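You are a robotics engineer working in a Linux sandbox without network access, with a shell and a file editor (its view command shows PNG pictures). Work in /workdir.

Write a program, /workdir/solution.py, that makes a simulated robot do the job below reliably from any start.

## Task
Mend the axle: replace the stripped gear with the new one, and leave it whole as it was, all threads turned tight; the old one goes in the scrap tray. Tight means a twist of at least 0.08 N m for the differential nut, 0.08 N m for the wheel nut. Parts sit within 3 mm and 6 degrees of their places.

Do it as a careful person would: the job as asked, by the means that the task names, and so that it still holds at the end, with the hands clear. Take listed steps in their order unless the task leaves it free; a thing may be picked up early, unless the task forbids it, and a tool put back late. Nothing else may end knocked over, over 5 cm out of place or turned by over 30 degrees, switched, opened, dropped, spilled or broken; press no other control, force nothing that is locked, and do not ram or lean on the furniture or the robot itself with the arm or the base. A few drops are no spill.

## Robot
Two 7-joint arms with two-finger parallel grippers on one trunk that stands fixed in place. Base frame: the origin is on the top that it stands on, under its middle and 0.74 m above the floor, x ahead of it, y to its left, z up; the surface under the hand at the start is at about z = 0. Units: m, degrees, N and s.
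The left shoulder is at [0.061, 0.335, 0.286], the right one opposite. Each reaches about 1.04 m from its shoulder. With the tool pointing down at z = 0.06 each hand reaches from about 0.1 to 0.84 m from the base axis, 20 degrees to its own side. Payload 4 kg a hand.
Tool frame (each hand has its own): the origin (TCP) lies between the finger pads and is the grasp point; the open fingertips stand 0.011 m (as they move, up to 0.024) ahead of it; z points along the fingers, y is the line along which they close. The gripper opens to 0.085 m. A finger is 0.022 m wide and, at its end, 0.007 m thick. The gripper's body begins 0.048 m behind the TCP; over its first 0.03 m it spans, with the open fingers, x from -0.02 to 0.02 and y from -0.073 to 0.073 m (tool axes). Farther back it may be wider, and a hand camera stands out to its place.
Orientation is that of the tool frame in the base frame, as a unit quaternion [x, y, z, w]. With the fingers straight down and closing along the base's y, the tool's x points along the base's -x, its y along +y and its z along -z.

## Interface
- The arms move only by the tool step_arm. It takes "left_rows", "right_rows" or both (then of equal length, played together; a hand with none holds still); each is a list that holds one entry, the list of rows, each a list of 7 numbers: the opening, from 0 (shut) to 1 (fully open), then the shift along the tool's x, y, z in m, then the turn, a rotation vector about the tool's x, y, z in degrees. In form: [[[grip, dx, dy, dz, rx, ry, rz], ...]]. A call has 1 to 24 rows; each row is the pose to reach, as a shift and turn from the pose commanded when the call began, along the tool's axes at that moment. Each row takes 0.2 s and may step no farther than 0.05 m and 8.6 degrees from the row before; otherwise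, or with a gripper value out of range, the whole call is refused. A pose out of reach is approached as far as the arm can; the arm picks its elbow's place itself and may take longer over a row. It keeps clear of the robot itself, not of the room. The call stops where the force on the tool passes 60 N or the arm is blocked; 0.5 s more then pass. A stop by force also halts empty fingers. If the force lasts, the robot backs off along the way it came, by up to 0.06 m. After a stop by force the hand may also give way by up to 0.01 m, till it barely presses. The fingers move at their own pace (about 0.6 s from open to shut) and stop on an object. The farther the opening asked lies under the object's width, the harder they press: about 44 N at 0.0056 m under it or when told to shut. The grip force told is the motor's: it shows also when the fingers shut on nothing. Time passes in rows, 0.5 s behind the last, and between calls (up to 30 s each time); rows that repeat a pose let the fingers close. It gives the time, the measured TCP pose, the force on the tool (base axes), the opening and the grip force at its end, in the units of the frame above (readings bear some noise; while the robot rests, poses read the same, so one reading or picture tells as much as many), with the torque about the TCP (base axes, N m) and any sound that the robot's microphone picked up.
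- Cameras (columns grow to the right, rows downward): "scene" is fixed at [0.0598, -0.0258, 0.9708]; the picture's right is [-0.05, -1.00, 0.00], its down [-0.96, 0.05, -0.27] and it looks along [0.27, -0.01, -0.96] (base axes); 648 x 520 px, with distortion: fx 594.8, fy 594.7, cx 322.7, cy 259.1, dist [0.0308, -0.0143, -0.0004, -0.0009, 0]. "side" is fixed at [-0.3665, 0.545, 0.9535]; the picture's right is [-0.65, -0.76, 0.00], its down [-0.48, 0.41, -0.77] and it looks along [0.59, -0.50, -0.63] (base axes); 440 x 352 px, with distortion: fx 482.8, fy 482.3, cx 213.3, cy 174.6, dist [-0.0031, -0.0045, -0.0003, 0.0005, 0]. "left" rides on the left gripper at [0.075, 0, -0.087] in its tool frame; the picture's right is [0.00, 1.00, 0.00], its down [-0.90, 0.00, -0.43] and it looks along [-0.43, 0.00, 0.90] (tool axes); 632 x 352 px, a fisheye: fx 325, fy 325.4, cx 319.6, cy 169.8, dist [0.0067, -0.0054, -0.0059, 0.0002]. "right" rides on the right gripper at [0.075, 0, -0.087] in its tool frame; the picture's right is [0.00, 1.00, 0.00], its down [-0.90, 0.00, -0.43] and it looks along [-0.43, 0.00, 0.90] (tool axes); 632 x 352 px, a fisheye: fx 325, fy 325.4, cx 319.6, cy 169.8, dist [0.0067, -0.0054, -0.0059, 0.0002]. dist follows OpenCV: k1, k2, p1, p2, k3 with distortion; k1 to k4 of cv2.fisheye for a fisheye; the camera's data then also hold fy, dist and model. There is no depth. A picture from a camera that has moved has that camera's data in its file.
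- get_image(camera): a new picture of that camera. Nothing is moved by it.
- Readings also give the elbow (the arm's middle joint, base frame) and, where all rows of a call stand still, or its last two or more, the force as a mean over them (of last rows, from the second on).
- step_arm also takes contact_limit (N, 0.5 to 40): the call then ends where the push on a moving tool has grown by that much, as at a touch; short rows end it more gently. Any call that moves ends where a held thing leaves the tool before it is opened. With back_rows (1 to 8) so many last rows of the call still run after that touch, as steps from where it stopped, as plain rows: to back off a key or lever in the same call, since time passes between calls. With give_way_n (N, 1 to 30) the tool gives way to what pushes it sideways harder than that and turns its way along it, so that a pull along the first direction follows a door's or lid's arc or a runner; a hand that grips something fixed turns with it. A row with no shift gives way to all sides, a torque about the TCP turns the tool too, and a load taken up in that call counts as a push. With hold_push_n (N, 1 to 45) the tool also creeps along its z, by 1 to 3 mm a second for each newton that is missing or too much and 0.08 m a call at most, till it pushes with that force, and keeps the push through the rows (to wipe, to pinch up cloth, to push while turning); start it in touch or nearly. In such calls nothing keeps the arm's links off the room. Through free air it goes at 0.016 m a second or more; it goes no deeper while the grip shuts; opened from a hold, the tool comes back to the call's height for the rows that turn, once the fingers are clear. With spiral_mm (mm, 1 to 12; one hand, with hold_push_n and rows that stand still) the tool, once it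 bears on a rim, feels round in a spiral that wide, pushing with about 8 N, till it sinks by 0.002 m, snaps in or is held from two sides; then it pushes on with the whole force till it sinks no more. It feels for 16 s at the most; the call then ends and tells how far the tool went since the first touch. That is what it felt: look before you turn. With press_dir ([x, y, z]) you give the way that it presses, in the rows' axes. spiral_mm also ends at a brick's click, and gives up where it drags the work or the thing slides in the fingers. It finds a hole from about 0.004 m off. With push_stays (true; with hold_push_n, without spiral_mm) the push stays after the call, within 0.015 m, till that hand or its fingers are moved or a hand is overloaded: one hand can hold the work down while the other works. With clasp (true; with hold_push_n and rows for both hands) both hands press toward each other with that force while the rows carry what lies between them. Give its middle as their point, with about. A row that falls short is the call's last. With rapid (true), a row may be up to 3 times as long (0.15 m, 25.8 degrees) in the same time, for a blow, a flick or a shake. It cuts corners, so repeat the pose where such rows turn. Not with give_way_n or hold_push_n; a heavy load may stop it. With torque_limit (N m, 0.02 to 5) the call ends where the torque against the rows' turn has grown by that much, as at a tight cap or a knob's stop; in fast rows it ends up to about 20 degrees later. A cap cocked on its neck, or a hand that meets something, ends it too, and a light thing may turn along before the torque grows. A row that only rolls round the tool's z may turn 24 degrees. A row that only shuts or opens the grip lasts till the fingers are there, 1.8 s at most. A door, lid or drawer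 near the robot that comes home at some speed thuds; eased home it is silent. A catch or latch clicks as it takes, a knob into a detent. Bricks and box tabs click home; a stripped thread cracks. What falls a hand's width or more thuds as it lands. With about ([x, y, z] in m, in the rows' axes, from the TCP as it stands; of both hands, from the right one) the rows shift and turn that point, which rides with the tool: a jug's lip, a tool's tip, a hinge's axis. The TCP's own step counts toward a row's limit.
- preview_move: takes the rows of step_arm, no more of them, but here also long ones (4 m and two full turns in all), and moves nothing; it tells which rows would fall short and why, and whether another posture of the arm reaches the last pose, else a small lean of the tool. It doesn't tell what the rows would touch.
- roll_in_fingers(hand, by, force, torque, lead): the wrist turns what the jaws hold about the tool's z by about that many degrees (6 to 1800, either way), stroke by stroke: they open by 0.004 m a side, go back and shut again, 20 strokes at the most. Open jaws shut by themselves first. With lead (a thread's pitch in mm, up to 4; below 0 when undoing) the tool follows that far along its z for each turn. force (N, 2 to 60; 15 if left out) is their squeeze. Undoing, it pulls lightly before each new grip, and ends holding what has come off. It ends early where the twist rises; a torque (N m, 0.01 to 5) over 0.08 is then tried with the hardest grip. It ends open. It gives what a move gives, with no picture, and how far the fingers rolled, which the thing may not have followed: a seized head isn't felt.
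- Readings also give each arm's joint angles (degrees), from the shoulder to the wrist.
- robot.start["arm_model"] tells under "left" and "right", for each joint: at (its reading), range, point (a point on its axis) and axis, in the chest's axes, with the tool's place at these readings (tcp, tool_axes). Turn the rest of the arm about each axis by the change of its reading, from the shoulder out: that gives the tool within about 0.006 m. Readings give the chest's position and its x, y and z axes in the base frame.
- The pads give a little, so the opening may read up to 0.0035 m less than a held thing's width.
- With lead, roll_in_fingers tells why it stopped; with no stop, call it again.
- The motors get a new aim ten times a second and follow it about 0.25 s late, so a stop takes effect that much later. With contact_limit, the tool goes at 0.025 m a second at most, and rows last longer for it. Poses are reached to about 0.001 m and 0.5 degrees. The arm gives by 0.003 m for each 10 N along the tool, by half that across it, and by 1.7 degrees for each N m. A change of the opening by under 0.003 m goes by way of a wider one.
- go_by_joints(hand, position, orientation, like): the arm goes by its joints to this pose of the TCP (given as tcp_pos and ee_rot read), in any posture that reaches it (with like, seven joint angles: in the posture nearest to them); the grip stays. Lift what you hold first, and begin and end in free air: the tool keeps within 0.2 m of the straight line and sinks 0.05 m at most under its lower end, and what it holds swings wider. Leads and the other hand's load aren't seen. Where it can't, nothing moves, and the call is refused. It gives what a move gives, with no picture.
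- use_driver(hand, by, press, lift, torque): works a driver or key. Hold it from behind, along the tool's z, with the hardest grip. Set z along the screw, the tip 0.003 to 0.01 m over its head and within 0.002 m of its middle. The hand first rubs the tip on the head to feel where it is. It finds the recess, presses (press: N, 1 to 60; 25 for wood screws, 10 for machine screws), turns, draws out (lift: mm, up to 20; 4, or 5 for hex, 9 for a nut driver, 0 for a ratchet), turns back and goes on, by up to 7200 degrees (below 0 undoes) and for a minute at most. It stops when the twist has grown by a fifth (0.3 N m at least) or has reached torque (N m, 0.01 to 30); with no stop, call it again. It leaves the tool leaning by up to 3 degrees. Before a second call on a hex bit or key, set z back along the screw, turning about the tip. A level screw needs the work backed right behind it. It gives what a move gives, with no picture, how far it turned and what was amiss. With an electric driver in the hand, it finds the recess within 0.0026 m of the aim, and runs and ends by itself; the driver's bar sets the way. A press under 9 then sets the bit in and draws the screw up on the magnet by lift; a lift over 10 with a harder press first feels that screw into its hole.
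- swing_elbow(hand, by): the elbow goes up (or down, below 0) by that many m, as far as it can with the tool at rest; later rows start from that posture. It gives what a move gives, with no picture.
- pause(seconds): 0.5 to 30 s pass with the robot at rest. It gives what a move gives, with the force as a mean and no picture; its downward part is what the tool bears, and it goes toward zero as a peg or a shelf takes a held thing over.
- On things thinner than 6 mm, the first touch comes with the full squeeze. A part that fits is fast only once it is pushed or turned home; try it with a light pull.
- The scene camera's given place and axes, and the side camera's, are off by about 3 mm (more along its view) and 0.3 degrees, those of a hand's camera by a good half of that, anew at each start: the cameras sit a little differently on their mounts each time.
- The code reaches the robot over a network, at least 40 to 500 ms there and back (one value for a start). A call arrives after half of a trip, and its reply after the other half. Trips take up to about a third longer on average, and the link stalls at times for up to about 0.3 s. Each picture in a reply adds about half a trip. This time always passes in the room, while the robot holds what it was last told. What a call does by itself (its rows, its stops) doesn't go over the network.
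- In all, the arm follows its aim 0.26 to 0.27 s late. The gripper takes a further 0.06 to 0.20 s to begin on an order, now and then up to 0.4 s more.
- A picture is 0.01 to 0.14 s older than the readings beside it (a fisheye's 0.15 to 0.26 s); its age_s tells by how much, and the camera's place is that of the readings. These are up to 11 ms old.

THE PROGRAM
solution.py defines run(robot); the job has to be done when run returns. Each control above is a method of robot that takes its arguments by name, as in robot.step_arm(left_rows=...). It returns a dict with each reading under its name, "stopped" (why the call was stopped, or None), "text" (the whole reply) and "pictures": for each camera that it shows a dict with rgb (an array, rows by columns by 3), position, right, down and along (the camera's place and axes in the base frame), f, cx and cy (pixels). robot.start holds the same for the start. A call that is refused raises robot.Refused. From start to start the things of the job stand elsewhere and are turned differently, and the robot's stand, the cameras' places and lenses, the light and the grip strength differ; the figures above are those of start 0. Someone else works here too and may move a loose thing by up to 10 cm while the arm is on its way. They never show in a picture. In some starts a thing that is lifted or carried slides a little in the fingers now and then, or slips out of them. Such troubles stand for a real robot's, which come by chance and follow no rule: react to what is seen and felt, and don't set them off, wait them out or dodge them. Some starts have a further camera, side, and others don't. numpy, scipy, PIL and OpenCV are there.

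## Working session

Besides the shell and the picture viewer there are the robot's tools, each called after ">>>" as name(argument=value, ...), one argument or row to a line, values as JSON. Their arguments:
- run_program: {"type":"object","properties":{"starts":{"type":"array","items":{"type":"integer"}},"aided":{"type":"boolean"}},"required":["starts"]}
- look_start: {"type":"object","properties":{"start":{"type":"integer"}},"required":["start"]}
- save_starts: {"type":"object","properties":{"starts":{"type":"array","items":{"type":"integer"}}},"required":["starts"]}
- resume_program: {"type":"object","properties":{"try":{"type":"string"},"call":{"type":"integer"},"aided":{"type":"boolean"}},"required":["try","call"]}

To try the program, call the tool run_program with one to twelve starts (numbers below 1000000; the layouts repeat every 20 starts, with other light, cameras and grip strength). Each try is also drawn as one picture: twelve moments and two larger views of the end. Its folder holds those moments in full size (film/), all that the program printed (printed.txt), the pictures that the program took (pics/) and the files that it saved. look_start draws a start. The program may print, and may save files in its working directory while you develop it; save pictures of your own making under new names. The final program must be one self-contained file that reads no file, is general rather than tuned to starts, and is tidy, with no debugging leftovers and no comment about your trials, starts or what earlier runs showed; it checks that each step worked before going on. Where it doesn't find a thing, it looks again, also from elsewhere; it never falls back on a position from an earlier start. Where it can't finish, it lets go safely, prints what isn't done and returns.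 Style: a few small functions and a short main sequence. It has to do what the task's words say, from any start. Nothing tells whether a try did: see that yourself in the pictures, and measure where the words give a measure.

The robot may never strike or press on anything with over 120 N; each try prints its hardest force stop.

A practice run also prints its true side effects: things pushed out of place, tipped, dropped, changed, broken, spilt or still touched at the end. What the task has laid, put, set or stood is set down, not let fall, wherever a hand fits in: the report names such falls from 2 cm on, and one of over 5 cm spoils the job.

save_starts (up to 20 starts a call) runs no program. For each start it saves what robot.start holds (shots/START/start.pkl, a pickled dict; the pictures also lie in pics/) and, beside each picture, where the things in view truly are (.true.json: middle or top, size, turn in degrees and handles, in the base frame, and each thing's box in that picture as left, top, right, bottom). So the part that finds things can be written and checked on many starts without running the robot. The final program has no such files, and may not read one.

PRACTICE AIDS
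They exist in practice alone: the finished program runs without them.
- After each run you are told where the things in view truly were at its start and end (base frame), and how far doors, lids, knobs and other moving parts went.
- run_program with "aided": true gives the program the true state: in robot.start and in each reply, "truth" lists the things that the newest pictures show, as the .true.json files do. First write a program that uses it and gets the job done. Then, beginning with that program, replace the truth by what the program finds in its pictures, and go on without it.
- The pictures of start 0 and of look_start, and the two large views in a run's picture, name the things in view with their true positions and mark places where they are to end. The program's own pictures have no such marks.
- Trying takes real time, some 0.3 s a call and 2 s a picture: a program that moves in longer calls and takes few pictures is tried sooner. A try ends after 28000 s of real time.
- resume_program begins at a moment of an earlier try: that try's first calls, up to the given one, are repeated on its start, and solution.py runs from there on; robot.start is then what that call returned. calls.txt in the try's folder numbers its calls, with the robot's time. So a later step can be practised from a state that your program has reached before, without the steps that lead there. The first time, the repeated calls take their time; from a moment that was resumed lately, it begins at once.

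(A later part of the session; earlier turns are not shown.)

```bash
cd /workdir; cat solution.py | head -700
```

```text
"""Mend the axle: take it apart, scrap the stripped gear, fit the new one and build it up again.

Everything is found with the hand cameras. Heights are those of the base frame, in metres; angles are in degrees.
"""
import cv2
import numpy as np
from scipy.spatial.transform import Rotation as Rot

UP = np.array([0.0, 0.0, 1.0])
STILL = np.zeros(3)
SHUT, FULL_GAP, SQUEEZE = 0.0, 0.085, 0.008
READY_X = 0.36
SHOULDER = {'left': np.array([0.061, 0.335]), 'right': np.array([0.061, -0.335])}


class Dropped(Exception):
    """The held part has left the fingers."""


class Stuck(Exception):
    """A step could not be done."""


def wrap(angle):
    return (angle + 180.0) % 360.0 - 180.0


def down(yaw=180.0, pitch=0.0):
    """Fingers down. At yaw 180 the camera is on the far side; pitch swings the fingers toward the camera's side."""
    return Rot.from_euler('ZY', [yaw, 180.0 + pitch], degrees=True)


def yaw_of(rot):
    closing = rot.apply([0, 1, 0])
    return np.degrees(np.arctan2(-closing[0], closing[1]))


def turned(xy, angle):
    """Points in the plane, turned about the origin."""
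    cos, sin = np.cos(np.radians(angle)), np.sin(np.radians(angle))
    return np.asarray(xy) @ np.array([[cos, sin], [-sin, cos]])


def apart(a, b):
    return np.linalg.norm(np.subtract(a[:2], b[:2]))


def tip_length(gap):
    """How far the fingertips stand ahead of the TCP at this opening."""
    return float(np.interp(gap, [0.02, 0.04, 0.05, 0.06, 0.073, 0.085], [0.0244, 0.0226, 0.0210, 0.0188, 0.0152, 0.011]))


# ---------------------------------------------------------------- one arm

class Hand:
    """One arm: keeps track of the pose last commanded and turns goals into rows."""

    def __init__(self, robot, side):
        self.robot, self.side, self.sign = robot, side, np.sign(SHOULDER[side][1])
        self.load, self.offset, self.span, self.crosswise = None, STILL, 0.0, False
        self.mount, self.axle = STILL, None
        self.read(robot.start)
        self.aim_gap = self.gap
        self.sync()

    def read(self, reply):
        self.stopped = reply['stopped']
        self.pos = np.array(reply[self.side + '_tcp_pos'])
        self.rot = Rot.from_quat(reply[self.side + '_ee_rot'])
        self.force = np.array(reply[self.side + '_force'])
        self.twist = reply[self.side + '_moment'][2]
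        self.gap = reply[self.side + '_finger_gap']
        self.joints = reply[self.side + '_joint angles']

    def sync(self):
        self.aim_pos, self.aim_rot = self.pos, self.rot

    def play(self, rows, **limits):
        """Run rows of (gap, shift, turn), given in tool axes from the commanded pose."""
        listed = [[float(np.clip(gap / FULL_GAP, 0, 1)), *map(float, shift), *map(float, turn)] for gap, shift, turn in rows]
        self.read(self.robot.step_arm(**{self.side + '_rows': [listed]}, **limits))
        self.aim_gap, shift, turn = rows[-1]
        start, way = self.aim_pos, self.aim_rot.apply(shift)
        self.aim_pos, self.aim_rot = start + way, self.aim_rot * Rot.from_rotvec(turn, degrees=True)
        error = np.linalg.norm(self.pos - self.aim_pos)
        if self.stopped and "row's line" in self.stopped and np.linalg.norm(turn) < 3:
            self.aim_pos = start + way * ((self.pos - start) @ way) / max(way @ way, 1e-12)
        elif self.stopped or error > 0.012:
            self.sync()
        elif 'hold_push_n' in limits:
            self.aim_pos[2] = self.pos[2] - 0.0003 * self.force[2]
        elif np.linalg.norm(self.force) < 2.0:
            gain = 0.3 if error < 0.003 else 0.7
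            self.aim_pos = self.aim_pos + gain * (self.pos - self.aim_pos)
            self.aim_rot = Rot.from_rotvec(gain * (self.rot * self.aim_rot.inv()).as_rotvec()) * self.aim_rot
        if self.load and (self.gap < self.span - 0.005 or 'left the tool' in (self.stopped or '')):
            self.load = None
            raise Dropped()

    def free_yaw(self, pos):
        """The yaw at which the last joint is in the middle of its range."""
        dx, dy = pos[:2] - SHOULDER[self.side]
        return np.degrees(np.arctan2(dy, dx)) + 180.0

    def winding(self):
        """How far the tool is turned from free_yaw, counted through the last joint."""
        joint = -self.sign * self.joints[6]
        return joint + wrap(yaw_of(self.aim_rot) - self.free_yaw(self.aim_pos) - joint)

    def go(self, pos, rot=None, gap=None, step=0.04, **limits):
        """Move in a straight line; a large change of yaw is rolled first, the way that the wrist allows."""
        pos = np.asarray(pos, float)
        rot = self.aim_rot if rot is None else rot
        gap = self.aim_gap if gap is None else gap
        roll = wrap(yaw_of(rot) - self.free_yaw(pos)) + self.free_yaw(pos) - self.free_yaw(self.aim_pos) - self.winding()
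        if abs(roll) > 50:
            self.play(roll_rows(-roll, self.aim_gap))
        for _ in range(4):
            shift = self.aim_rot.inv().apply(pos - self.aim_pos)
            turn = (self.aim_rot.inv() * rot).as_rotvec(degrees=True)
            steps = int(max(1, np.ceil(np.linalg.norm(shift) / step), np.ceil(np.linalg.norm(turn) / 8)))
            count = min(24, steps + (np.linalg.norm(shift) > 0.02 and not limits))
            shares = np.minimum(np.arange(1, count + 1) / steps, 1)
            self.play([(gap, shift * share, turn * share) for share in shares], **limits)
            if (limits and self.stopped) or (steps <= 24 and np.linalg.norm(self.pos - pos) < 0.012):
                return
            if self.stopped:
                break
        raise Stuck(f'the {self.side} hand did not get to {np.round(pos, 3)}')

    def rise(self, z, **options):
        self.go([*self.aim_pos[:2], z], **options)

    def reach(self, pos, within=0.0008, **options):
        """Go to a pose in free air and correct till the readings are close to it."""
        for _ in range(5):
            self.go(pos, **options)
            if np.all(np.abs(self.pos - pos) < within):
                return

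    def set_gap(self, gap):
        self.play([(gap, STILL, STILL)])

    def repose(self, pos, rot):
        """Go by the joints into the plain posture, with the elbow straight up."""
        free = self.free_yaw(np.asarray(pos))
        like = np.array([self.sign * (180 - free), 10, 0, 90, 0, 80, self.sign * wrap(free - yaw_of(rot))])
        self.read(self.robot.go_by_joints(hand=self.side, position=np.asarray(pos).tolist(),
                                          orientation=rot.as_quat().tolist(), like=like.tolist()))
        self.sync()
        if np.linalg.norm(self.pos - pos) > 0.02:
            raise Stuck(f'the {self.side} hand did not get to {np.round(pos, 3)}')

    def draw_back(self):
        """Straight toward the trunk, away from the wall and whatever hangs on it."""
        shift = self.aim_rot.inv().apply([min(0, READY_X - self.pos[0]), 0, 0])
        self.play([(self.aim_gap, shift * k / 8, STILL) for k in range(1, 9)])

    def ready(self):
        """In front of the shoulder, upper arm upright: going through here keeps the elbow from swinging out."""
        self.repose([READY_X, 0.9 * SHOULDER[self.side][1], 0.36], down())

    def rest(self):
        """Fold up, high enough for the other arm to work below."""
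        self.ready()
        self.repose([READY_X - 0.06, SHOULDER[self.side][1], 0.62], down(180, 40))

    def look(self):
        return View(self.robot.get_image(camera=self.side)['pictures'][self.side], self.mount)


def roll_rows(angle, gap, shift=STILL, start=STILL, pace=24.0):
    count = max(1, int(np.ceil(abs(angle) / pace)))
    return [(gap, start + shift * k / count, UP * angle * k / count) for k in range(1, count + 1)]


# ---------------------------------------------------------------- the kit

THREAD_TURN = 2160.0


class Part:
    """A round part of the axle.

    width: where it is gripped; seat: height of its underside on the axle; clear: how far the fingertips stay
    above its underside; tint: log(red / green) and log(blue / green), less the mat's; rims: (radius, height) of
    the edges that show, the top one first; lead: thread pitch. The small ones are reversible: alike at both ends.
    """

    def __init__(self, name, width, height, bore, seat, clear, tint, rims=None, lead=0.0):
        self.name, self.width, self.height, self.bore, self.seat = name, width, height, bore, seat
        self.tint, self.lead = np.array(tint), lead
        self.rims = rims or [(width / 2, height), (width / 2, 0)]
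        self.thread = lead * THREAD_TURN / 360
        self.radius = max(width / 2, self.rims[-1][0])
        self.hold = clear + tip_length(width)
        self.open = min(width + 0.018, 0.078)
        self.reversible = self.radius < 0.01


OLD_GEAR = Part('stripped gear', 0.0493, 0.008, 0.008, 0.052, 0.0008, (0.37, -0.48))
NEW_GEAR = Part('new gear', 0.0493, 0.008, 0.008, 0.052, 0.0012, (0.26, -0.22))
HUB = Part('hub', 0.0218, 0.016, 0.008, 0.060, 0.006, (1.2, 0.86), rims=[(0.011, 0.016), (0.015, 0.003), (0.015, 0)])
BEARING = Part('thrust bearing', 0.018, 0.006, 0.008, 0.076, 0.0018, (0.29, -0.26))
SPRING = Part('spring', 0.0153, 0.011, 0.009, 0.082, 0.002, (-0.4, -0.73))
DIFF_NUT = Part('differential nut', 0.0196, 0.009, 0.008, 0.094, 0.002, (-0.48, 0.22), lead=0.00125)
WHEEL = Part('wheel', 0.0539, 0.044, 0.005, 0.064, 0.014, (0.33, -1.5), rims=[(0.02115, 0.044)])
WHEEL_NUT = Part('wheel nut', 0.0196, 0.012, 0.005, 0.1087, 0.0025, (1.85, -0.08), lead=0.0008)
STACK = [HUB, BEARING, SPRING, DIFF_NUT, WHEEL, WHEEL_NUT]

TRAY_TINT, TRAY_SIZE = np.array([1.25, -0.22]), np.array([0.11, 0.09])
MAT_Z, TRAY_Z, TRAY_RIM, BLOCK_Z, SHAFT_TOP = 0.002, 0.006, 0.024, 0.015, 0.118
TRAVEL_Z = 0.168
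STROKE, LEAN = 312.0, 55.0
FLAT, UPRIGHT = np.eye(3)[:2], Rot.identity()
BORE_POINTS = 24
FINGER_ROW = 200


# ---------------------------------------------------------------- seeing

class View:
    """A picture of a hand's camera, which sits off its given place by mount (in its own axes)."""

    def __init__(self, picture, mount):
        self.lens = picture
        self.axes = np.array([picture[key] for key in ('right', 'down', 'along')])
        self.eye = picture['position'] + mount @ self.axes
        rgb = cv2.GaussianBlur(picture['rgb'].astype(np.float32), (0, 0), 0.8)
        self.slopes = [cv2.Sobel(np.log(rgb + 14), -1, *order, ksize=1) / 2 for order in ((1, 0), (0, 1))]
        tint = np.log((rgb[..., ::2] + 6) / (rgb[..., 1:2] + 6))
        self.tint = tint - mat_tint(tint[rgb[..., 2] > 30])

    def project(self, points):
        lens = self.lens
        x, y, z = np.moveaxis((points - self.eye) @ self.axes.T, -1, 0)
        across = np.hypot(x, y) + 1e-12
        angle = np.arctan2(across, z)
        scale = angle * np.polyval([*lens['dist'][3::-1], 1], angle ** 2) / across
        return np.stack([lens['cx'] + lens['f'] * x * scale, lens['cy'] + lens['fy'] * y * scale], -1)

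    def sample(self, image, points):
        return cv2.remap(image, self.project(points).astype(np.float32), None, cv2.INTER_LINEAR)

    def likeness(self, points, tint):
        """From 0 to 1: how near the colour at a table of points is to this tint."""
        return np.exp(-4 * np.sum((self.sample(self.tint, points) - tint) ** 2, -1) / (tint @ tint))

    def sharpness(self, points, tangents):
        """The contrast across an outline; each row of points is one placing of it."""
        middle = points[len(points) // 2]
        along = self.project(middle + tangents * 0.001) - self.project(middle)
        along /= np.linalg.norm(along, axis=-1, keepdims=True) + 1e-9
        slope = self.sample(self.slopes[0], points) * along[:, 1:] - self.sample(self.slopes[1], points) * along[:, :1]
        return np.sqrt(np.linalg.norm(slope, axis=-1))

    def ray(self, point):
        """The step toward the camera, from this point, that rises by 1 m."""
        return (self.eye - point) / (self.eye[2] - point[2])


def mat_tint(tints):
    """The mat is the bluest large thing in every picture; its tint tells the camera's colour cast."""
    blueness = tints[:, 1] - tints[:, 0]
    mat = np.median(tints[blueness > np.percentile(blueness, 75)], axis=0)
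    for _ in range(3):
        mat = np.median(tints[np.linalg.norm(tints - mat, axis=1) < 0.15], axis=0)
    return mat


def grid(x_range, y_range, z, pitch):
    return np.stack(np.meshgrid(np.arange(*x_range, pitch), np.arange(*y_range, pitch), [z]), -1)[:, :, 0]


def ring(count):
    angles = np.linspace(0, 2 * np.pi, count, endpoint=False)
    return np.stack([np.cos(angles), np.sin(angles), 0 * angles], 1)


def outline(view, part, place, pose):
    """Points and tangents of the part's edges that the camera sees; those of the bore come last."""
    points, tangents, axis = [], [], pose.apply(UP)
    for radius, height, count in [(*rim, 48) for rim in part.rims] + [(part.bore / 2, part.height, BORE_POINTS)]:
        outward = pose.apply(ring(count))
        rim = place + outward * radius + axis * height
        shown = (np.sum((view.eye - rim) * outward, 1) > 0) | (height > 0)
        points.append(rim[shown])
        tangents.append(np.cross(axis, outward[shown]))
    return np.concatenate(points), np.concatenate(tangents)


def fit(view, part, place, ways, pose=UPRIGHT):
    """Shift the part by up to once each of these ways to where it matches: the place, its edges' and its colour's match."""
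    points, tangents = outline(view, part, place, pose)
    shares = [np.linspace(-1, 1, 2 * int(np.linalg.norm(way) / 0.0005) + 3) for way in ways]
    steps = np.stack(np.meshgrid(*shares), -1).reshape(-1, len(ways)) @ np.array(ways)
    best = np.zeros(3)
    for scale in (1, 1 / 5):
        shifts = best + steps * scale
        sharpness = view.sharpness(points + shifts[:, None], tangents)
        best, edges = shifts[sharpness.mean(1).argmax()], sharpness[sharpness.mean(1).argmax()]
    radius, height = part.rims[0][0], part.height * (1 if pose is UPRIGHT else 0.5)
    face = place + best + pose.apply(UP * height + ring(48) * max(0.78 * radius, radius - 0.0035))
    return place + best, np.percentile(edges[:-BORE_POINTS], 25), view.likeness(face[None], part.tint).mean()


def find_lying(view, part, place):
    """Where the part is and the yaw of its axis, if it lies on its side about here rather than stands."""
    if not part.reversible:
        return None
    _, edge, colour = fit(view, part, place, FLAT * 0.005)
    best, found, (dx, dy) = max(1.1 * edge * colour, 0.17), None, (view.eye - place)[:2]
    for yaw in np.degrees(np.arctan2(dy, dx)) + np.arange(-90, 90, 12):
        pose = Rot.from_euler('ZY', [yaw, 90], degrees=True)
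        end = UP * part.radius - pose.apply(UP) * part.height / 2
        seen, edge, colour = fit(view, part, place + end, FLAT * 0.006, pose)
        if edge > 0.26 and edge * colour > best:
            best, found = edge * colour, (seen - end, yaw)
    return found


def confirm(view, part, place, ways):
    """Where exactly the part is, if it is about where it is thought to be."""
< truncated lines 324-367 >
...(view, part, np.array([*axle, part.seat - 0.004 + span]), [UP * span])
    if place is not None and place[2] < part.seat + 0.003:
        place[2] = part.seat
    return place


def find_tray(view, area):
    """The middle of the red tray and the yaw of its long side, if all of its outline shows."""
    pitch = 0.002
    places = grid(*area, TRAY_RIM - 0.004, pitch)
    red = (view.likeness(places, TRAY_TINT) > 0.2).astype(np.uint8)
    for contour in cv2.findContours(red, cv2.RETR_EXTERNAL, cv2.CHAIN_APPROX_SIMPLE)[0]:
        middle, size, yaw = cv2.minAreaRect(contour)
        spare = np.sort(size)[::-1] * pitch - TRAY_SIZE
        if -0.002 < spare.min() and spare.max() < 0.015 and cv2.contourArea(contour) > 0.75 * np.prod(size):
            return places[0, 0, :2] + np.array(middle) * pitch, yaw + 90 * (size[1] > size[0])
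    return None


def is_bare(view, spot, radius):
    """Whether nothing but the mat shows round this spot."""
    points = spot + np.array([ring(24) * r for r in np.linspace(0.003, radius, 8)])
    return np.mean(np.linalg.norm(view.sample(view.tint, points), axis=-1) > 0.25) < 0.06


# ---------------------------------------------------------------- the bench

ROOM = 0.008
LOOKOUTS = np.array([[0.10, 0], [0.01, 0], [0.11, -0.16], [0.11, 0.16], [0.02, -0.16], [0.02, 0.12]])


class Bench:
    """The two hands and what is known about the things on the mat."""

    def __init__(self, robot):
        self.hands = {side: Hand(robot, side) for side in SHOULDER}
        self.hand = self.hands['right']
        self.tray = self.block = None
        self.places, self.clutter, self.slid, self.missed = {}, [], [], []

    @property
    def axle(self):
        return self.hand.axle

    @property
    def area(self):
        """The ranges of x and y that the mat round the axle takes, with a margin."""
        return self.axle[:, None] + [[-0.16, 0.23], [-0.38, 0.32]]

    def use(self, side):
        """Bring this hand over the mat; the other one gets out of its way."""
        if side != self.hand.side:
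            self.hand.rise(max(self.hand.aim_pos[2], 0.28))
            self.hand.rest()
            self.hand = self.hands[side]
            self.hand.ready()
            self.hand.repose([*(self.axle + [0.06, 0]), 0.28], down())
        return self.hand

    def hand_for(self, xy):
        return self.use('left' if reaches('left', xy) else 'right')

    def find(self, view, part):
        """Where the part's underside is, if it stands off the axle and shows in this view."""
        levels = {NEW_GEAR: [BLOCK_Z, MAT_Z], OLD_GEAR: [TRAY_Z, MAT_Z]}.get(part, [MAT_Z])
        wheel = self.places[WHEEL]
        posts = [(*self.axle, 0.02, SHAFT_TOP)] + [(*wheel, wheel[2] + WHEEL.height)] * (part is not WHEEL)
        return find_part(view, part, levels, self.area, posts)

    def refresh(self, view):
        """Note the new places of loose parts that show elsewhere in this view; whether there are any."""
        moved = {}
        for part, place in self.places.items():
            loose = part is not self.hand.load and apart(place, self.axle) > 0.02
            if loose and confirm(view, part, place, FLAT * 0.003) is None:
                seen = self.find(view, part)
                if seen is not None and apart(seen, place) > 0.006:
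                    moved[part] = seen
        self.places.update(moved)
        return bool(moved)

    def obstacles(self, but):
        """Upright cylinders (x, y, radius, top) that stand for the stand, the leaflet, the tray and the loose parts."""
        (x, y), (middle, yaw) = self.axle, self.tray
        rim = ring(24)[:, :2] / np.abs(ring(24)[:, :2]).max(1, keepdims=True) * TRAY_SIZE / 2
        things = [(x, y, 0.028, 0.125), (x, y, 0.036, 0.05), (x, y, 0.05, 0.008), (0, 0, 0.06, 0.3)]
        things += [(x + 0.21 + z / 2, y + dy, 0.01, z) for z in (0.02, 0.06, 0.1, 0.14) for dy in np.arange(-0.26, 0.3, 0.02)]
        things += [(*point, 0.005, TRAY_RIM) for point in middle + turned(rim, yaw)]
        things += [(*spot[:2], 0.02, 0.03) for spot in self.clutter] + [(*self.block, 0.04, 0.01)]
        things += [(*at[:2], part.radius, at[2] + part.height) for part, at in self.places.items() if part is not but]
        return np.array(things)


def reaches(side, xy):
    return apart(xy, SHOULDER[side]) > 0.262


def clearance(things, part, place, yaw):
    """The room between these things and the open gripper round the part, with its camera and line of sight."""
    x, y = turned(things[:, :2] - place[:2], -yaw).T
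    height = things[:, 3] - (place[2] + part.hold - tip_length(part.width))
    side = np.minimum(part.open / 2 + np.interp(height, [0, 0.025, 0.04, 0.06, 0.08], [0.008, 0.014, 0.03, 0.04, 0.07]), 0.075)
    back = np.interp(height, [0.06, 0.07, 0.085], [0.013, 0.02, 0.04])
    front = np.interp(height, [0.015, 0.07, 0.085], [0.013, 0.04, 0.1])
    beyond = np.maximum([np.abs(y) - side, np.maximum(x - back, -x - front)], 0)
    return np.min((np.hypot(*beyond) - things[:, 2])[height > -0.006])


def best_yaw(bench, part, place, usual=180.0):
    """The yaw nearest to the usual one that leaves the gripper room, else the most room; unlike those that missed."""
    things, free = bench.obstacles(part), bench.hand.free_yaw(place)
    missed = np.array([yaw for what, yaw in bench.missed if what is part])

    def merit(yaw):
        room = min(clearance(things, part, place, yaw), ROOM)
        return room - 0.002 * np.sum(np.abs(wrap(2 * (missed - yaw))) < 70), -abs(yaw - usual)
    return max((yaw for yaw in usual + np.arange(-165, 181, 15) if abs(wrap(yaw - free)) < 150), key=merit)


def free_spot(bench, part):
    """The nearest place behind the axle with room for the part and the hand, which leans to its own side if crosswise."""
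    hand, things = bench.hand, bench.obstacles(part)
    choices, margin, wrist = ([180], [90, 135, 225]), 0.018, [-0.005, 0, 0]
    if hand.crosswise:
        things = np.vstack([things - np.outer(things[:, 3], [0, hand.sign * far, 0, 0]) for far in np.linspace(0, 3, 9)])
        choices, margin, wrist = ([180 - 90 * hand.sign],), 0.032, [0, 0.25 * hand.sign, 0]
    spots = grid((0.09, 0.17), (-0.26, 0.27), MAT_Z, 0.005).reshape(-1, 3)
    spots = spots[np.argsort(np.hypot(spots[:, 0] * 1.5, spots[:, 1]))] + [*bench.axle, 0]
    for yaws in choices:
        for spot in spots:
            gap = np.min(np.linalg.norm(things[:, :2] - spot[:2], axis=1) - things[:, 2]) - part.radius
            if (gap > margin and apart(spot, bench.tray[0]) > 0.06
                    and reaches('left', spot - [0.005, 0, 0]) and reaches(hand.side, spot + wrist)
                    and any(clearance(things, part, spot, yaw) > ROOM + 0.003 for yaw in yaws)):
                return spot
    raise Stuck(f'there is no free place for the {part.name}')


def travel(hand, xy, yaw=180.0, gap=None, z=TRAVEL_Z):
    """Up to a height that clears the axle, then across."""
    if hand.pos[2] < TRAVEL_Z - 0.005:
        hand.rise(TRAVEL_Z)
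    hand.go([*xy[:2], z], down(yaw), gap, step=0.02 if hand.load else 0.04)


def search(bench, what, finder, z=0.27):
    """Look from one place after another till the finder sees the thing."""
    for spot in bench.axle + LOOKOUTS:
        hand = bench.hand if reaches(bench.hand.side, spot) else bench.hand_for(spot)
        travel(hand, spot, gap=FULL_GAP, z=z)
        found = finder(hand.look())
        if found is not None:
            return found
    raise Stuck(f'the {what} is nowhere to be seen')


def look_at_shaft(hand, part, yaw):
    """Where the part is on the shaft, or None; looks from this yaw and, if need be, from two more."""
    for yaw in (yaw, 130, 230):
        travel(hand, hand.axle, yaw, part.open)
        place = find_on_shaft(hand.look(), part, hand.axle)
        if place is not None:
            return place
    return None


def calibrate(hand):
    """Look at the wheel from opposite sides: their mean is the axle, what is left over is the camera's offset."""
    guess = np.array([*hand.axle, WHEEL.seat])
    for windings in ((90, -90), (-60, 120), (60, -120)):
        views = []
        for winding in windings:
            hand.reach(guess + UP * 0.1, rot=down(hand.free_yaw(guess) + winding), gap=WHEEL.open, within=0.005)
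            views.append(hand.look())
        seen = [measure_wheel(view, guess) for view in views]
        if all(place is not None for place in seen):
            hand.axle = np.mean(seen, 0)[:2]
            hand.mount = np.mean([view.axes @ ([*hand.axle, WHEEL.seat] - at) for view, at in zip(views, seen)], 0)
            return
    raise Stuck('the wheel is not where it showed before')


def survey(bench):
    """Find the axle with both hands' cameras, then the tray and the new gear."""
    left, right = bench.hands['left'], bench.hands['right']
    for hand in (left, right):
        hand.draw_back()
    left.rest()
    right.axle = np.array([0.19, 0.0])
    right.repose([0.29, 0.0, 0.33], down())
    right.axle = search(bench, 'axle', lambda view: find_part(view, WHEEL, [WHEEL.seat], ((0.05, 0.42), (-0.3, 0.3))), 0.33)[:2]
    calibrate(right)
    left.axle = right.axle
    calibrate(bench.use('left'))
    bench.places = {part: np.array([*bench.axle, part.seat]) for part in [OLD_GEAR] + STACK}
    bench.tray = search(bench, 'tray', lambda view: find_tray(view, bench.area))
    bench.places[NEW_GEAR] = search(bench, NEW_GEAR.name, lambda view: bench.find(view, NEW_GEAR))
    bench.block = bench.places[NEW_GEAR][:2]


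# ---------------------------------------------------------------- taking hold

def grip(hand, part, place, lying=False):
    """From above the part, go down round it and close; whether it is in the fingers, well or askew."""
    goal = place + UP * part.hold
    least, most = (part.height, np.hypot(part.height, part.width)) if lying else (part.width, 2 * part.radius)
    hand.reach(place + UP * (part.height + 0.004 + tip_length(part.open)), gap=part.open)
    hand.go(goal, step=0.005, contact_limit=8)
    if hand.stopped:
        if hand.pos[2] > goal[2] + 0.009:
            return False
        goal[2] = hand.pos[2] + 0.003
    hand.reach(goal)
    hand.set_gap(least - SQUEEZE)
    if not least - 0.003 < hand.gap < most + 0.0015:
        hand.set_gap(part.open)
        return False
    hand.load, hand.offset = part, hand.rot.inv().apply(place - hand.pos) * [1, 0, 0]
    hand.span, hand.crosswise = least, lying
    return True


def let_go(hand, part):
    hand.load = None
    hand.set_gap(part.open)


def feel_round(hand, press):
    """Press lightly, down (1) or up (-1), and circle till the held part slips past what it has caught on."""
    hand.play([(hand.aim_gap, STILL, STILL)] * 2, hold_push_n=8, spiral_mm=3, press_dir=[0, 0, press])


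def lift_off(hand):
    """Draw the held part up and off the shaft, unless it holds fast."""
    hand.rise(hand.aim_pos[2] + 0.004, step=0.002, contact_limit=12)
    if hand.stopped and hand.load.lead:
        return False
    xy = hand.axle - hand.rot.apply(hand.offset)[:2]
    for _ in range(4):
        hand.go([*xy, max(hand.aim_pos[2], SHAFT_TOP + 0.008 + hand.load.hold)], step=0.004, contact_limit=6)
        if not hand.stopped:
            return True
        feel_round(hand, -1)
        xy = hand.pos[:2]
    return False


def regrip(hand, nut, z, winding):
    """Open, centre on the nut, whose underside is at z, and roll to this winding of the wrist."""
    shift = hand.aim_rot.inv().apply([*hand.axle, z + nut.hold] - hand.aim_pos)
    rows = [(hand.aim_gap, shift * UP, STILL), (nut.open, shift * UP, STILL), (nut.open, shift, STILL)]
    rows += roll_rows(hand.winding() - winding, nut.open, start=shift)
    hand.load = None
    hand.play(rows + rows[-1:])


def turn(hand, nut, angle, squeeze, pull=0.0, pace=24.0, **limits):
    """Close on the nut and roll it along its thread, then pull if asked; returns the angle that the hand went."""
    before = hand.winding()
    rows = [(squeeze, STILL, STILL)] + roll_rows(angle, squeeze, UP * nut.lead * angle / 360, pace=pace)
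    if pull:
        rows += [(squeeze, rows[-1][1] - UP * pull, rows[-1][2])] * 3
    hand.play(rows, **limits)
    if abs(hand.gap - nut.width) > 0.004:
        hand.load = None
        raise Dropped()
    return before - hand.winding()


def unscrew(hand, nut, z):
    """Undo the nut stroke by stroke till it follows a light pull."""
    for stroke in range(12):
        if stroke:
            regrip(hand, nut, min(z + nut.lead * STROKE * stroke / 360, nut.seat + nut.thread + 0.001), -STROKE / 2)
        turn(hand, nut, -STROKE, SHUT, pull=0.003)
        if hand.force[2] > -2.5:
            hand.load, hand.offset = nut, STILL
            if lift_off(hand):
                return True
    return False


def take_off(hand, part, place):
    if not grip(hand, part, place):
        return False
    if unscrew(hand, part, place[2]) if part.lead else lift_off(hand):
        return True
    let_go(hand, part)
    return False


def pick_up(bench, part, place):
    """Look again from close by, since a loose part may have been moved, and take it; a lying one across its axis."""
    hand, yaw = bench.hand, best_yaw(bench, part, place)
    travel(hand, place, yaw, part.open)
    hand.go(place + UP * (part.height + 0.05), step=0.03)
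    view = hand.look()
    place, axis = find_lying(view, part, place) or (confirm(view, part, place, FLAT * 0.005), None)
    if axis is not None:
        free = hand.free_yaw(place)
        yaw = best_yaw(bench, part, place, free + wrap(2 * (axis - free)) / 2)
        travel(hand, place, yaw)
    if place is None or not grip(hand, part, place, lying=axis is not None):
        bench.missed.append((part, yaw))
        return False
    hand.rise(hand.aim_pos[2] + 0.02, step=0.01)
    return True


def fetch(bench, part):
    """Find the part, first where it was last, and take it from there; whether it is in the fingers."""
    place, seen = bench.places[part], None
    hand = bench.hand_for(place)
    if apart(place, bench.axle) > 0.02:
        travel(hand, place, gap=part.open)
        view = hand.look()
        bench.refresh(view)
        seen = bench.find(view, part)
    if seen is None:
        yaw = hand.free_yaw(bench.axle) - STROKE / 2 if part.lead else 180.0
        seen = look_at_shaft(hand, part, yaw)
        if seen is not None:
            bench.places[part] = seen
            travel(hand, seen, yaw)
            return take_off(hand, part, seen)
        seen = search(bench, part.name, lambda view: bench.find(view, part))
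    bench.places[part] = seen
    return apart(seen, place) < 0.02 and bench.hand_for(seen) is hand and pick_up(bench, part, seen)


# ---------------------------------------------------------------- putting down

def set_down(bench, part, place):
    """Lower the held part till it bears, let go and see that it stands; one held crosswise is tipped onto its end."""
```

```bash
cd /workdir; sed -n 320,370p solution.py
```

```text
def confirm(view, part, place, ways):
    """Where exactly the part is, if it is about where it is thought to be."""
    place, edge, colour = fit(view, part, place, ways)
    return place if edge > 0.17 and edge * colour > 0.1 else None


def coloured_rings(view, part, level, area):
    """Places on this level where a ring of the part's size and colour shows, clear of the fingers."""
    pitch, radius = 0.0015, part.rims[0][0]
    places = grid(*area, level, pitch)
    reach = np.arange(-int(1.6 * radius / pitch), int(1.6 * radius / pitch) + 1) * pitch
    far = np.hypot(*np.meshgrid(reach, reach))
    inside, around = (far > max(part.bore / 2, radius - 0.007)) & (far < radius), far > 1.25 * radius
    match = cv2.filter2D(view.likeness(places + UP * part.height, part.tint), -1, inside / inside.sum() - around / around.sum())
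    peaks = (match == cv2.dilate(match, np.ones((9, 9)))) & (match > (0.3 if part.reversible else 0.47))
    return [place for place in places[peaks] if view.project(place + UP * part.height)[1] < FINGER_ROW]


def in_line(view, place, post):
    """Whether this place shows in line with an upright post (x, y, bottom, top) as thick as the wheel."""
    sight = place + view.ray(place) * np.linspace(*post[2:], 12)[:, None]
    return np.linalg.norm(sight[:, :2] - post[:2], axis=1).min() < WHEEL.radius


def find_part(view, part, levels, area, posts=()):
    """The best match of the part standing, else lying, on one of these levels; what shows in line with a post is left out."""
    places = [place for level in levels for place in coloured_rings(view, part, level, area)]
    places = [place for place in places if not any(in_line(view, place, post) for post in posts)]
    matches = [fit(view, part, place, FLAT * 0.004) for place in places]
    matches = [(edge * colour, place) for place, edge, colour in matches if edge > 0.26 and colour > 0.5]
    if matches:
        return max(matches, key=lambda match: match[0])[1]
    return next((lying[0] for lying in (find_lying(view, part, place) for place in places) if lying), None)


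def measure_wheel(view, place):
    """Where the wheel near this place seems to be, its distance taken from its size; None unless all its rim fits."""
    ray = view.ray(place + UP * WHEEL.height)
    matches = [fit(view, WHEEL, place + ray * rise, FLAT * 0.011) for rise in np.linspace(-0.015, 0.015, 11)]
    place, edge, colour = fit(view, WHEEL, max(matches, key=lambda match: match[1])[0], [*FLAT * 0.001, ray * 0.003])
    return place if edge > 0.55 and colour > 0.3 else None


def find_on_shaft(view, part, axle):
    span = (SHAFT_TOP + 0.006 - part.seat) / 2
    place = confirm(view, part, np.array([*axle, part.seat - 0.004 + span]), [UP * span])
    if place is not None and place[2] < part.seat + 0.003:
        place[2] = part.seat
    return place
```

```bash
cd /workdir; sed -n 696,1022p solution.py
```

```text
# ---------------------------------------------------------------- putting down

def set_down(bench, part, place):
    """Lower the held part till it bears, let go and see that it stands; one held crosswise is tipped onto its end."""
    hand = bench.hand
    yaw = yaw_of(hand.aim_rot)
    rot = down(yaw, LEAN if hand.crosswise else 0.0)
    goal = place + UP * part.hold - rot.apply(UP * (part.hold - part.radius)) * [1, 1, 0]
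    hand.go(goal + UP * 0.018, rot, step=0.03)
    for depth in (0.004, 0.010, 0.016):
        hand.go(goal - UP * depth, step=0.002, contact_limit=3)
        if hand.stopped:
            break
    else:
        raise Stuck(f'the {part.name} met nothing to stand on')
    let_go(hand, part)
    hand.go(place + UP * (part.height + 0.06), down(yaw), step=0.03)
    seen = confirm(hand.look(), part, place, FLAT * 0.012)
    bench.places[part] = place if seen is None else seen
    return seen is not None


def park(bench, part):
    """Stand the held part on a bare place of the mat."""
    hand = bench.hand
    for _ in range(8):
        spot = free_spot(bench, part)
        travel(hand, spot, 180 - 90 * hand.sign if hand.crosswise else best_yaw(bench, part, spot))
        view = hand.look()
        if bench.refresh(view):
            continue
        if is_bare(view, spot, min(part.radius + 0.012, 0.03)):
            return set_down(bench, part, spot)
        bench.clutter.append(spot)
    raise Stuck(f'there is no bare place for the {part.name}')


def scrap(bench, part):
    """Lay the held gear in the middle of the tray."""
    for _ in range(4):
        middle, yaw = bench.tray
        travel(bench.hand, middle, 90 + yaw % 180)
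        tray = find_tray(bench.hand.look(), bench.area)
        if tray is None:
            park(bench, part)
            bench.tray = search(bench, 'tray', lambda view: find_tray(view, bench.area))
            return False
        bench.tray = tray
        if apart(tray[0], middle) < 0.005 and abs(wrap(2 * (tray[1] - yaw))) < 20:
            if not set_down(bench, part, np.array([*tray[0], TRAY_Z])):
                return False
            travel(bench.hand, tray[0], 90 + yaw % 180)
            bench.tray = find_tray(bench.hand.look(), bench.area) or tray
            return apart(bench.tray[0], bench.places[part]) < 0.025
    return False


# ---------------------------------------------------------------- building up

def held_offset(bench, part):
    """How far the held part's bore is beside the TCP, or None if the part has slid in the fingers."""
    hand = bench.hand
    offset = hand.rot.apply(hand.offset)
    expected = hand.pos + offset - UP * part.hold
    slide = fit(hand.look(), part, expected, [hand.rot.apply([0.008, 0, 0])])[0] - expected
    if np.linalg.norm(slide) > 0.002 + 0.0007 * bench.slid.count(part):
        bench.slid.append(part)
        return None
    return (offset + slide / 2)[:2]


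def slide_down(hand, part, xy):
    """Lower the held part over the shaft till it bears, a nut on its thread's start; feel for the hole where it catches."""
    hand.reach([*xy, SHAFT_TOP + 0.006 + part.hold], within=0.0006)
    z = part.seat + part.thread + part.hold
    for _ in range(5):
        hand.go([*xy, z - 0.004], step=0.003, contact_limit=4)
        if hand.pos[2] > z + 0.003:
            feel_round(hand, 1)
        if hand.pos[2] < z + 0.003:
            return True
        xy = hand.pos[:2]
    return False


def tighten(hand, nut, torque):
    """With the hardest grip, turn till the twist reaches this torque; then creep on, to take up any recoil."""
    regrip(hand, nut, nut.seat, 70)
    turn(hand, nut, 60, SHUT, pace=3, torque_limit=torque)
    if not hand.stopped:
        return False
    twists = []
    while len(twists) < 3 or (len(twists) < 12 and np.mean(twists[-3:]) < 0.15):
        hand.play([(SHUT, STILL, UP * (1 if twists and twists[-1] > 0.18 else 4))] * 3)
        twists.append(hand.twist)
    return True


def screw_down(hand, nut):
    """Start the held nut on its thread and turn it tight; whether it went all the way."""
    z, soft = nut.seat + nut.thread, nut.width - 0.004
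    done = turn(hand, nut, STROKE, nut.width - SQUEEZE, hold_push_n=3)
    hand.rise(hand.aim_pos[2] + 0.004, step=0.002)
    if hand.force[2] > -2.5:
        return False
    for stroke in range(14):
        regrip(hand, nut, max(nut.seat, z - nut.lead * done / 360), STROKE / 2)
        loose = THREAD_TURN - 70 - done
        if loose > 24:
            done += turn(hand, nut, min(loose, STROKE), soft, torque_limit=0.08)
        else:
            done += turn(hand, nut, 130, soft, pace=6, torque_limit=0.06)
        if (hand.stopped or done > THREAD_TURN + 130) and tighten(hand, nut, 0.13 if stroke < 11 else 0.1):
            return done > THREAD_TURN - 400
    return False


def put_on(bench, part):
    """Put the held part on the shaft, a nut screwed tight, and see that it sits in its place."""
    hand = bench.hand
    travel(hand, bench.axle, hand.free_yaw(bench.axle) + STROKE / 2 if part.lead else 180.0)
    offset = held_offset(bench, part)
    if offset is None:
        return False
    bench.places[part] = np.array([*bench.axle, part.seat])
    placed = slide_down(hand, part, bench.axle - offset) and (not part.lead or screw_down(hand, part))
    if not placed and hand.load and lift_off(hand):
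        return False
    let_go(hand, part)
    place = look_at_shaft(hand, part, yaw_of(hand.aim_rot))
    return placed and place is not None and place[2] < part.seat + 0.001


# ---------------------------------------------------------------- the job

def bring(bench, part, deliver):
    """Fetch the part and deliver it; after a miss, a crooked hold or a slip, begin again from wherever it is then."""
    for _ in range(16):
        try:
            held_well = fetch(bench, part) and not bench.hand.crosswise and bench.hand.gap < part.width + 0.0015
            if held_well and deliver(bench, part):
                return
            if bench.hand.load:
                park(bench, part)
        except Dropped:
            bench.places[part] = bench.hand.pos * [1, 1, 0]
            bench.hand.play([(part.open, STILL, STILL)] * 6)
    raise Stuck(f'too many tries with the {part.name}')


def withdraw(bench):
    """Set down what is still held, and lift the open hand clear."""
    hand = bench.hand
    try:
        if hand.load and (apart(hand.pos, hand.axle) > 0.01 or hand.pos[2] - hand.load.hold > SHAFT_TOP):
            park(bench, hand.load)
        hand.load = None
        hand.set_gap(hand.gap + 0.015)
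        hand.rise(max(hand.aim_pos[2], 0.26))
    except (Stuck, Dropped, hand.robot.Refused) as trouble:
        print('The hand could not withdraw:', repr(trouble))


def run(robot):
    steps = [(part, park) for part in reversed(STACK)] + [(OLD_GEAR, scrap)] + [(part, put_on) for part in [NEW_GEAR] + STACK]
    bench = Bench(robot)
    try:
        survey(bench)
        while steps:
            bring(bench, *steps[0])
            steps.pop(0)
        print('The axle is mended.')
    except (Stuck, robot.Refused) as trouble:
        undone = [f'{deliver.__name__} the {part.name}'.replace('_', ' ') for part, deliver in steps]
        print(f'Stopped: {trouble}. Not done: {", ".join(undone)}.')
    withdraw(bench)


# ---------------- development wrapper ----------------
import pickle as _pk, time as _time, sys as _sys, functools as _ft
np.set_printoptions(suppress=True, precision=4, linewidth=220)
_LOG = open('log.txt', 'w')
def log(*a): print(*a, file=_LOG, flush=True)
_TAG = ['']; _SEEN = {}; _B = [None]
_NAMES = ('stripped gear', 'new gear', 'differential hub', 'thrust bearing', 'differential spring', 'differential nut', 'foam wheel', 'wheel nut', 'scrap tray')

class _Spy:
    def __init__(s, robot):
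        s._r, s.start, s.Refused, s.n, s.truth, s.last = robot, robot.start, robot.Refused, 0, robot.start.get('truth'), robot.start
    def __getattr__(s, name):
        f = getattr(s._r, name)
        def call(**kw):
            fr = _sys._getframe(1); who = []
            while fr and fr.f_code.co_name not in ('run', '_run'):
                who.append(fr.f_code.co_name); fr = fr.f_back
            who = '/'.join(w for w in reversed(who) if w not in ('play', 'call', 'bring', 'w', '<listcomp>', '<genexpr>', '<lambda>'))
            try:
                r = f(**kw)
            except s.Refused as e:
                log('   REFUSED', who, name, e); raise
            s.n += name != 'preview_move'
            if name == 'preview_move':
                log('   preview', who, r['text'][:300]); return r
            if name == 'get_image':
                cam = kw['camera']; s.truth = r.get('truth'); H = _B[0].hands.get(cam) if _B[0] else None
                _pk.dump({'pic': r['pictures'][cam], 'truth': s.truth, 'who': who, 'cam': cam, 'tag': _TAG[0], 'mount': H and H.mount, 'axle': H and H.axle,
                          'r': {k: v for k, v in s.last.items() if k not in ('pictures', 'truth', 'arm_model')}}, open(f'p{s.n:03d}.pkl', 'wb'))
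                log(f'{s.n:3d} t{s.last["clock"]:.0f} {who} PIC {cam} {_TAG[0]}')
                for t in s.truth or []:
                    if 'centre' in t and t['name'] in _NAMES:
                        key = (tuple(t['centre']), round(t['tilt'] / 2), t['yaw'] if 'nut' in t['name'] else 0)
                        if _SEEN.get(t['name']) != key:
                            _SEEN[t['name']] = key
                            log('        T', t['name'], t['centre'], 'yaw', t['yaw'], 'tilt', t['tilt'], t['foot_top_z'])
                return r
            s.last = r
            k = kw.get('hand') or ('left' if 'left_rows' in kw else 'right' if 'right_rows' in kw else 'left')
            R = Rot.from_quat(r[k + '_ee_rot']); x = R.apply([-1, 0, 0]); a = R.apply([0, 0, 1])
            ex = [l for l in r['text'].split('\n') if l and not l.startswith(('left_', 'right_', 'left joints', 'right joints', 'chest', 'clock', 'stopped in'))]
            st = (r['stopped'] or '').replace('stopped in ', '').replace('the commanded pose', 'cmd')
            st = st.replace("the force on the tool changed by as much as was asked; cmd now lies on the row's line, as far along as the tool got", 'TOUCH').replace('; cmd is now the measured one', '')
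            log(f"{s.n:3d} t{r['clock']:.0f} {who} {k[0].upper()} {np.round(np.array(r[k + '_tcp_pos']) * 1e3, 1)} yaw{np.degrees(np.arctan2(x[1], x[0])):.0f} tl{np.round(np.degrees(a[:2]), 1)} F{r[k + '_force']} Mz{r[k + '_moment'][2]} g{r[k + '_finger_gap'] * 1e3:.1f}/{r[k + '_gripper_force']:.0f} J{[int(v) for v in r[k + '_joint angles']]} ey{r[k + '_elbow'][1]:.2f}", st, ex or '')
            return r
        return call

def _trace(name, before=None, after=None):
    f = globals()[name]
    @_ft.wraps(f)
    def w(*a, **k):
        if before: before(*a, **k)
        try:
            r = f(*a, **k)
        except Dropped:
            if name in ('fetch', 'park', 'put_on', 'scrap'): log('   !! DROPPED in', name, _TAG[0])
            raise
        if after: after(r, *a, **k)
        return r
    globals()[name] = w

def _begin(bench, part, deliver):
    _TAG[0] = part.name; log('====', deliver.__name__, part.name)
def _miss(name):
    return lambda r, *a, **k: (r is None or r is False or r is np.False_) and log('   !!', name, 'missed', _TAG[0])
_trace('survey', lambda b: _B.__setitem__(0, b))
_trace('bring', _begin)
_trace('find_lying', None, lambda r, v, part, place: r and log('        LYING', part.name, np.round(r[0] * 1e3, 1), round(r[1] % 180)))
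_trace('fit', None, lambda r, v, part, place, ways, *pose: pose or log('        fit', part.name, np.round(r[0] * 1e3, 1), 'by', np.round((r[0] - place) * 1e3, 1), 'edge %.2f colour %.2f' % r[1:]))
_trace('find_tray', None, lambda r, *a: log('        tray', r))
_trace('calibrate', None, lambda r, h: log('        CAL', h.side, np.round(h.axle * 1e3, 2), np.round(h.mount * 1e3, 2)))
for _n in ('fetch', 'park', 'put_on', 'scrap', 'grip', 'lift_off', 'unscrew', 'set_down', 'is_bare', 'held_offset', 'slide_down', 'tighten', 'screw_down', 'confirm'):
    _trace(_n, None, _miss(_n))

_run = run
def run(robot):
    t = _time.time()
    _run(_Spy(robot))
    log('wall', round(_time.time() - t))

import random as _rnd
_rng = _rnd.Random()
def _truth(bench, part):
    r = bench.hand.robot
    out = None
    for cam in (bench.hand.side, 'scene'):
        r.n += 1
        out = next((t for t in r._r.get_image(camera=cam)['truth'] if t['name'].endswith(part.name) and 'centre' in t), None)
        if out: break
    return out

def _take(bench, part):
    for _ in range(5):
        if fetch(bench, part): return True
    return False

def _lay(bench, part):
    """practice only: put the part on its side at a random place"""
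    if not _take(bench, part): return False
    hand = bench.hand
    hand.crosswise = True
    spot = free_spot(bench, part); yaw = 180 - 90 * hand.sign
    travel(hand, spot, yaw)
    hand.go(spot + UP * 0.075, down(yaw, 70))
    hand.go(spot + UP * 0.042, down(yaw, 77), step=0.01, contact_limit=5)
    let_go(hand, part)
    hand.go(spot + UP * 0.12, down(yaw))
    t = _truth(bench, part)
    log('   ## TIPPED', part.name, t and t['tilt'])
    if t is None: return False
    bench.places[part] = np.array([*t['centre'][:2], MAT_Z])
    if not 60 < t['tilt'] < 120: return False
    if not _take(bench, part): return True
    hand = bench.hand
    things = bench.obstacles(part)
    for _ in range(2000):
        a, r = _rng.uniform(0, 6.283), _rng.choice([_rng.uniform(0.055, 0.08), _rng.uniform(0.07, 0.16)])
        spot = np.array([*(bench.axle + r * np.array([np.cos(a), np.sin(a)])), MAT_Z]); yaw = hand.free_yaw(spot) + _rng.uniform(-140, 140)
        d = np.abs(spot[:2] - bench.axle)
        if reaches(hand.side, spot) and spot[0] > bench.axle[0] - 0.09 and clearance(things, part, spot, yaw) > 0.002 and apart(spot, bench.tray[0]) > 0.06 and (d[0] > 0.046 or d[1] > 0.056): break
    travel(hand, spot, yaw)
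    hand.go(spot + UP * (part.hold + 0.015), step=0.03)
    hand.go(spot + UP * (part.hold + 0.001), step=0.003, contact_limit=4)
    let_go(hand, part)
    hand.rise(TRAVEL_Z)
    t = _truth(bench, part)
    log('   ## LAID', part.name, t and np.round((np.array(t['centre']) - [*bench.axle, 0]) * 1e3), t and t['tilt'], t and t['yaw'])
    bench.places[part] = np.array([*(bench.axle + [0.09, 0]), 0])
    return True

def _run(robot):
    _rng.seed(str(robot.start['pictures']['scene']['position']))
    bench = Bench(robot)
    survey(bench)
    for part in reversed(STACK):
        bring(bench, part, park)
    for part in (SPRING, WHEEL_NUT, SPRING, DIFF_NUT, SPRING, BEARING, SPRING):
        log('==== lay', part.name); _TAG[0] = part.name
        try:
            if _lay(bench, part):
                n = robot.n
                bring(bench, part, park)
                t = _truth(bench, part)
                log('   ## RESULT', part.name, 'tilt', t and t['tilt'], 'calls', robot.n - n)
        except (Stuck, robot.Refused, Dropped) as trouble:
            print('STUCK', part.name, repr(trouble)); log('   ## STUCK', part.name, repr(trouble))
            withdraw(bench)
    withdraw(bench)
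```

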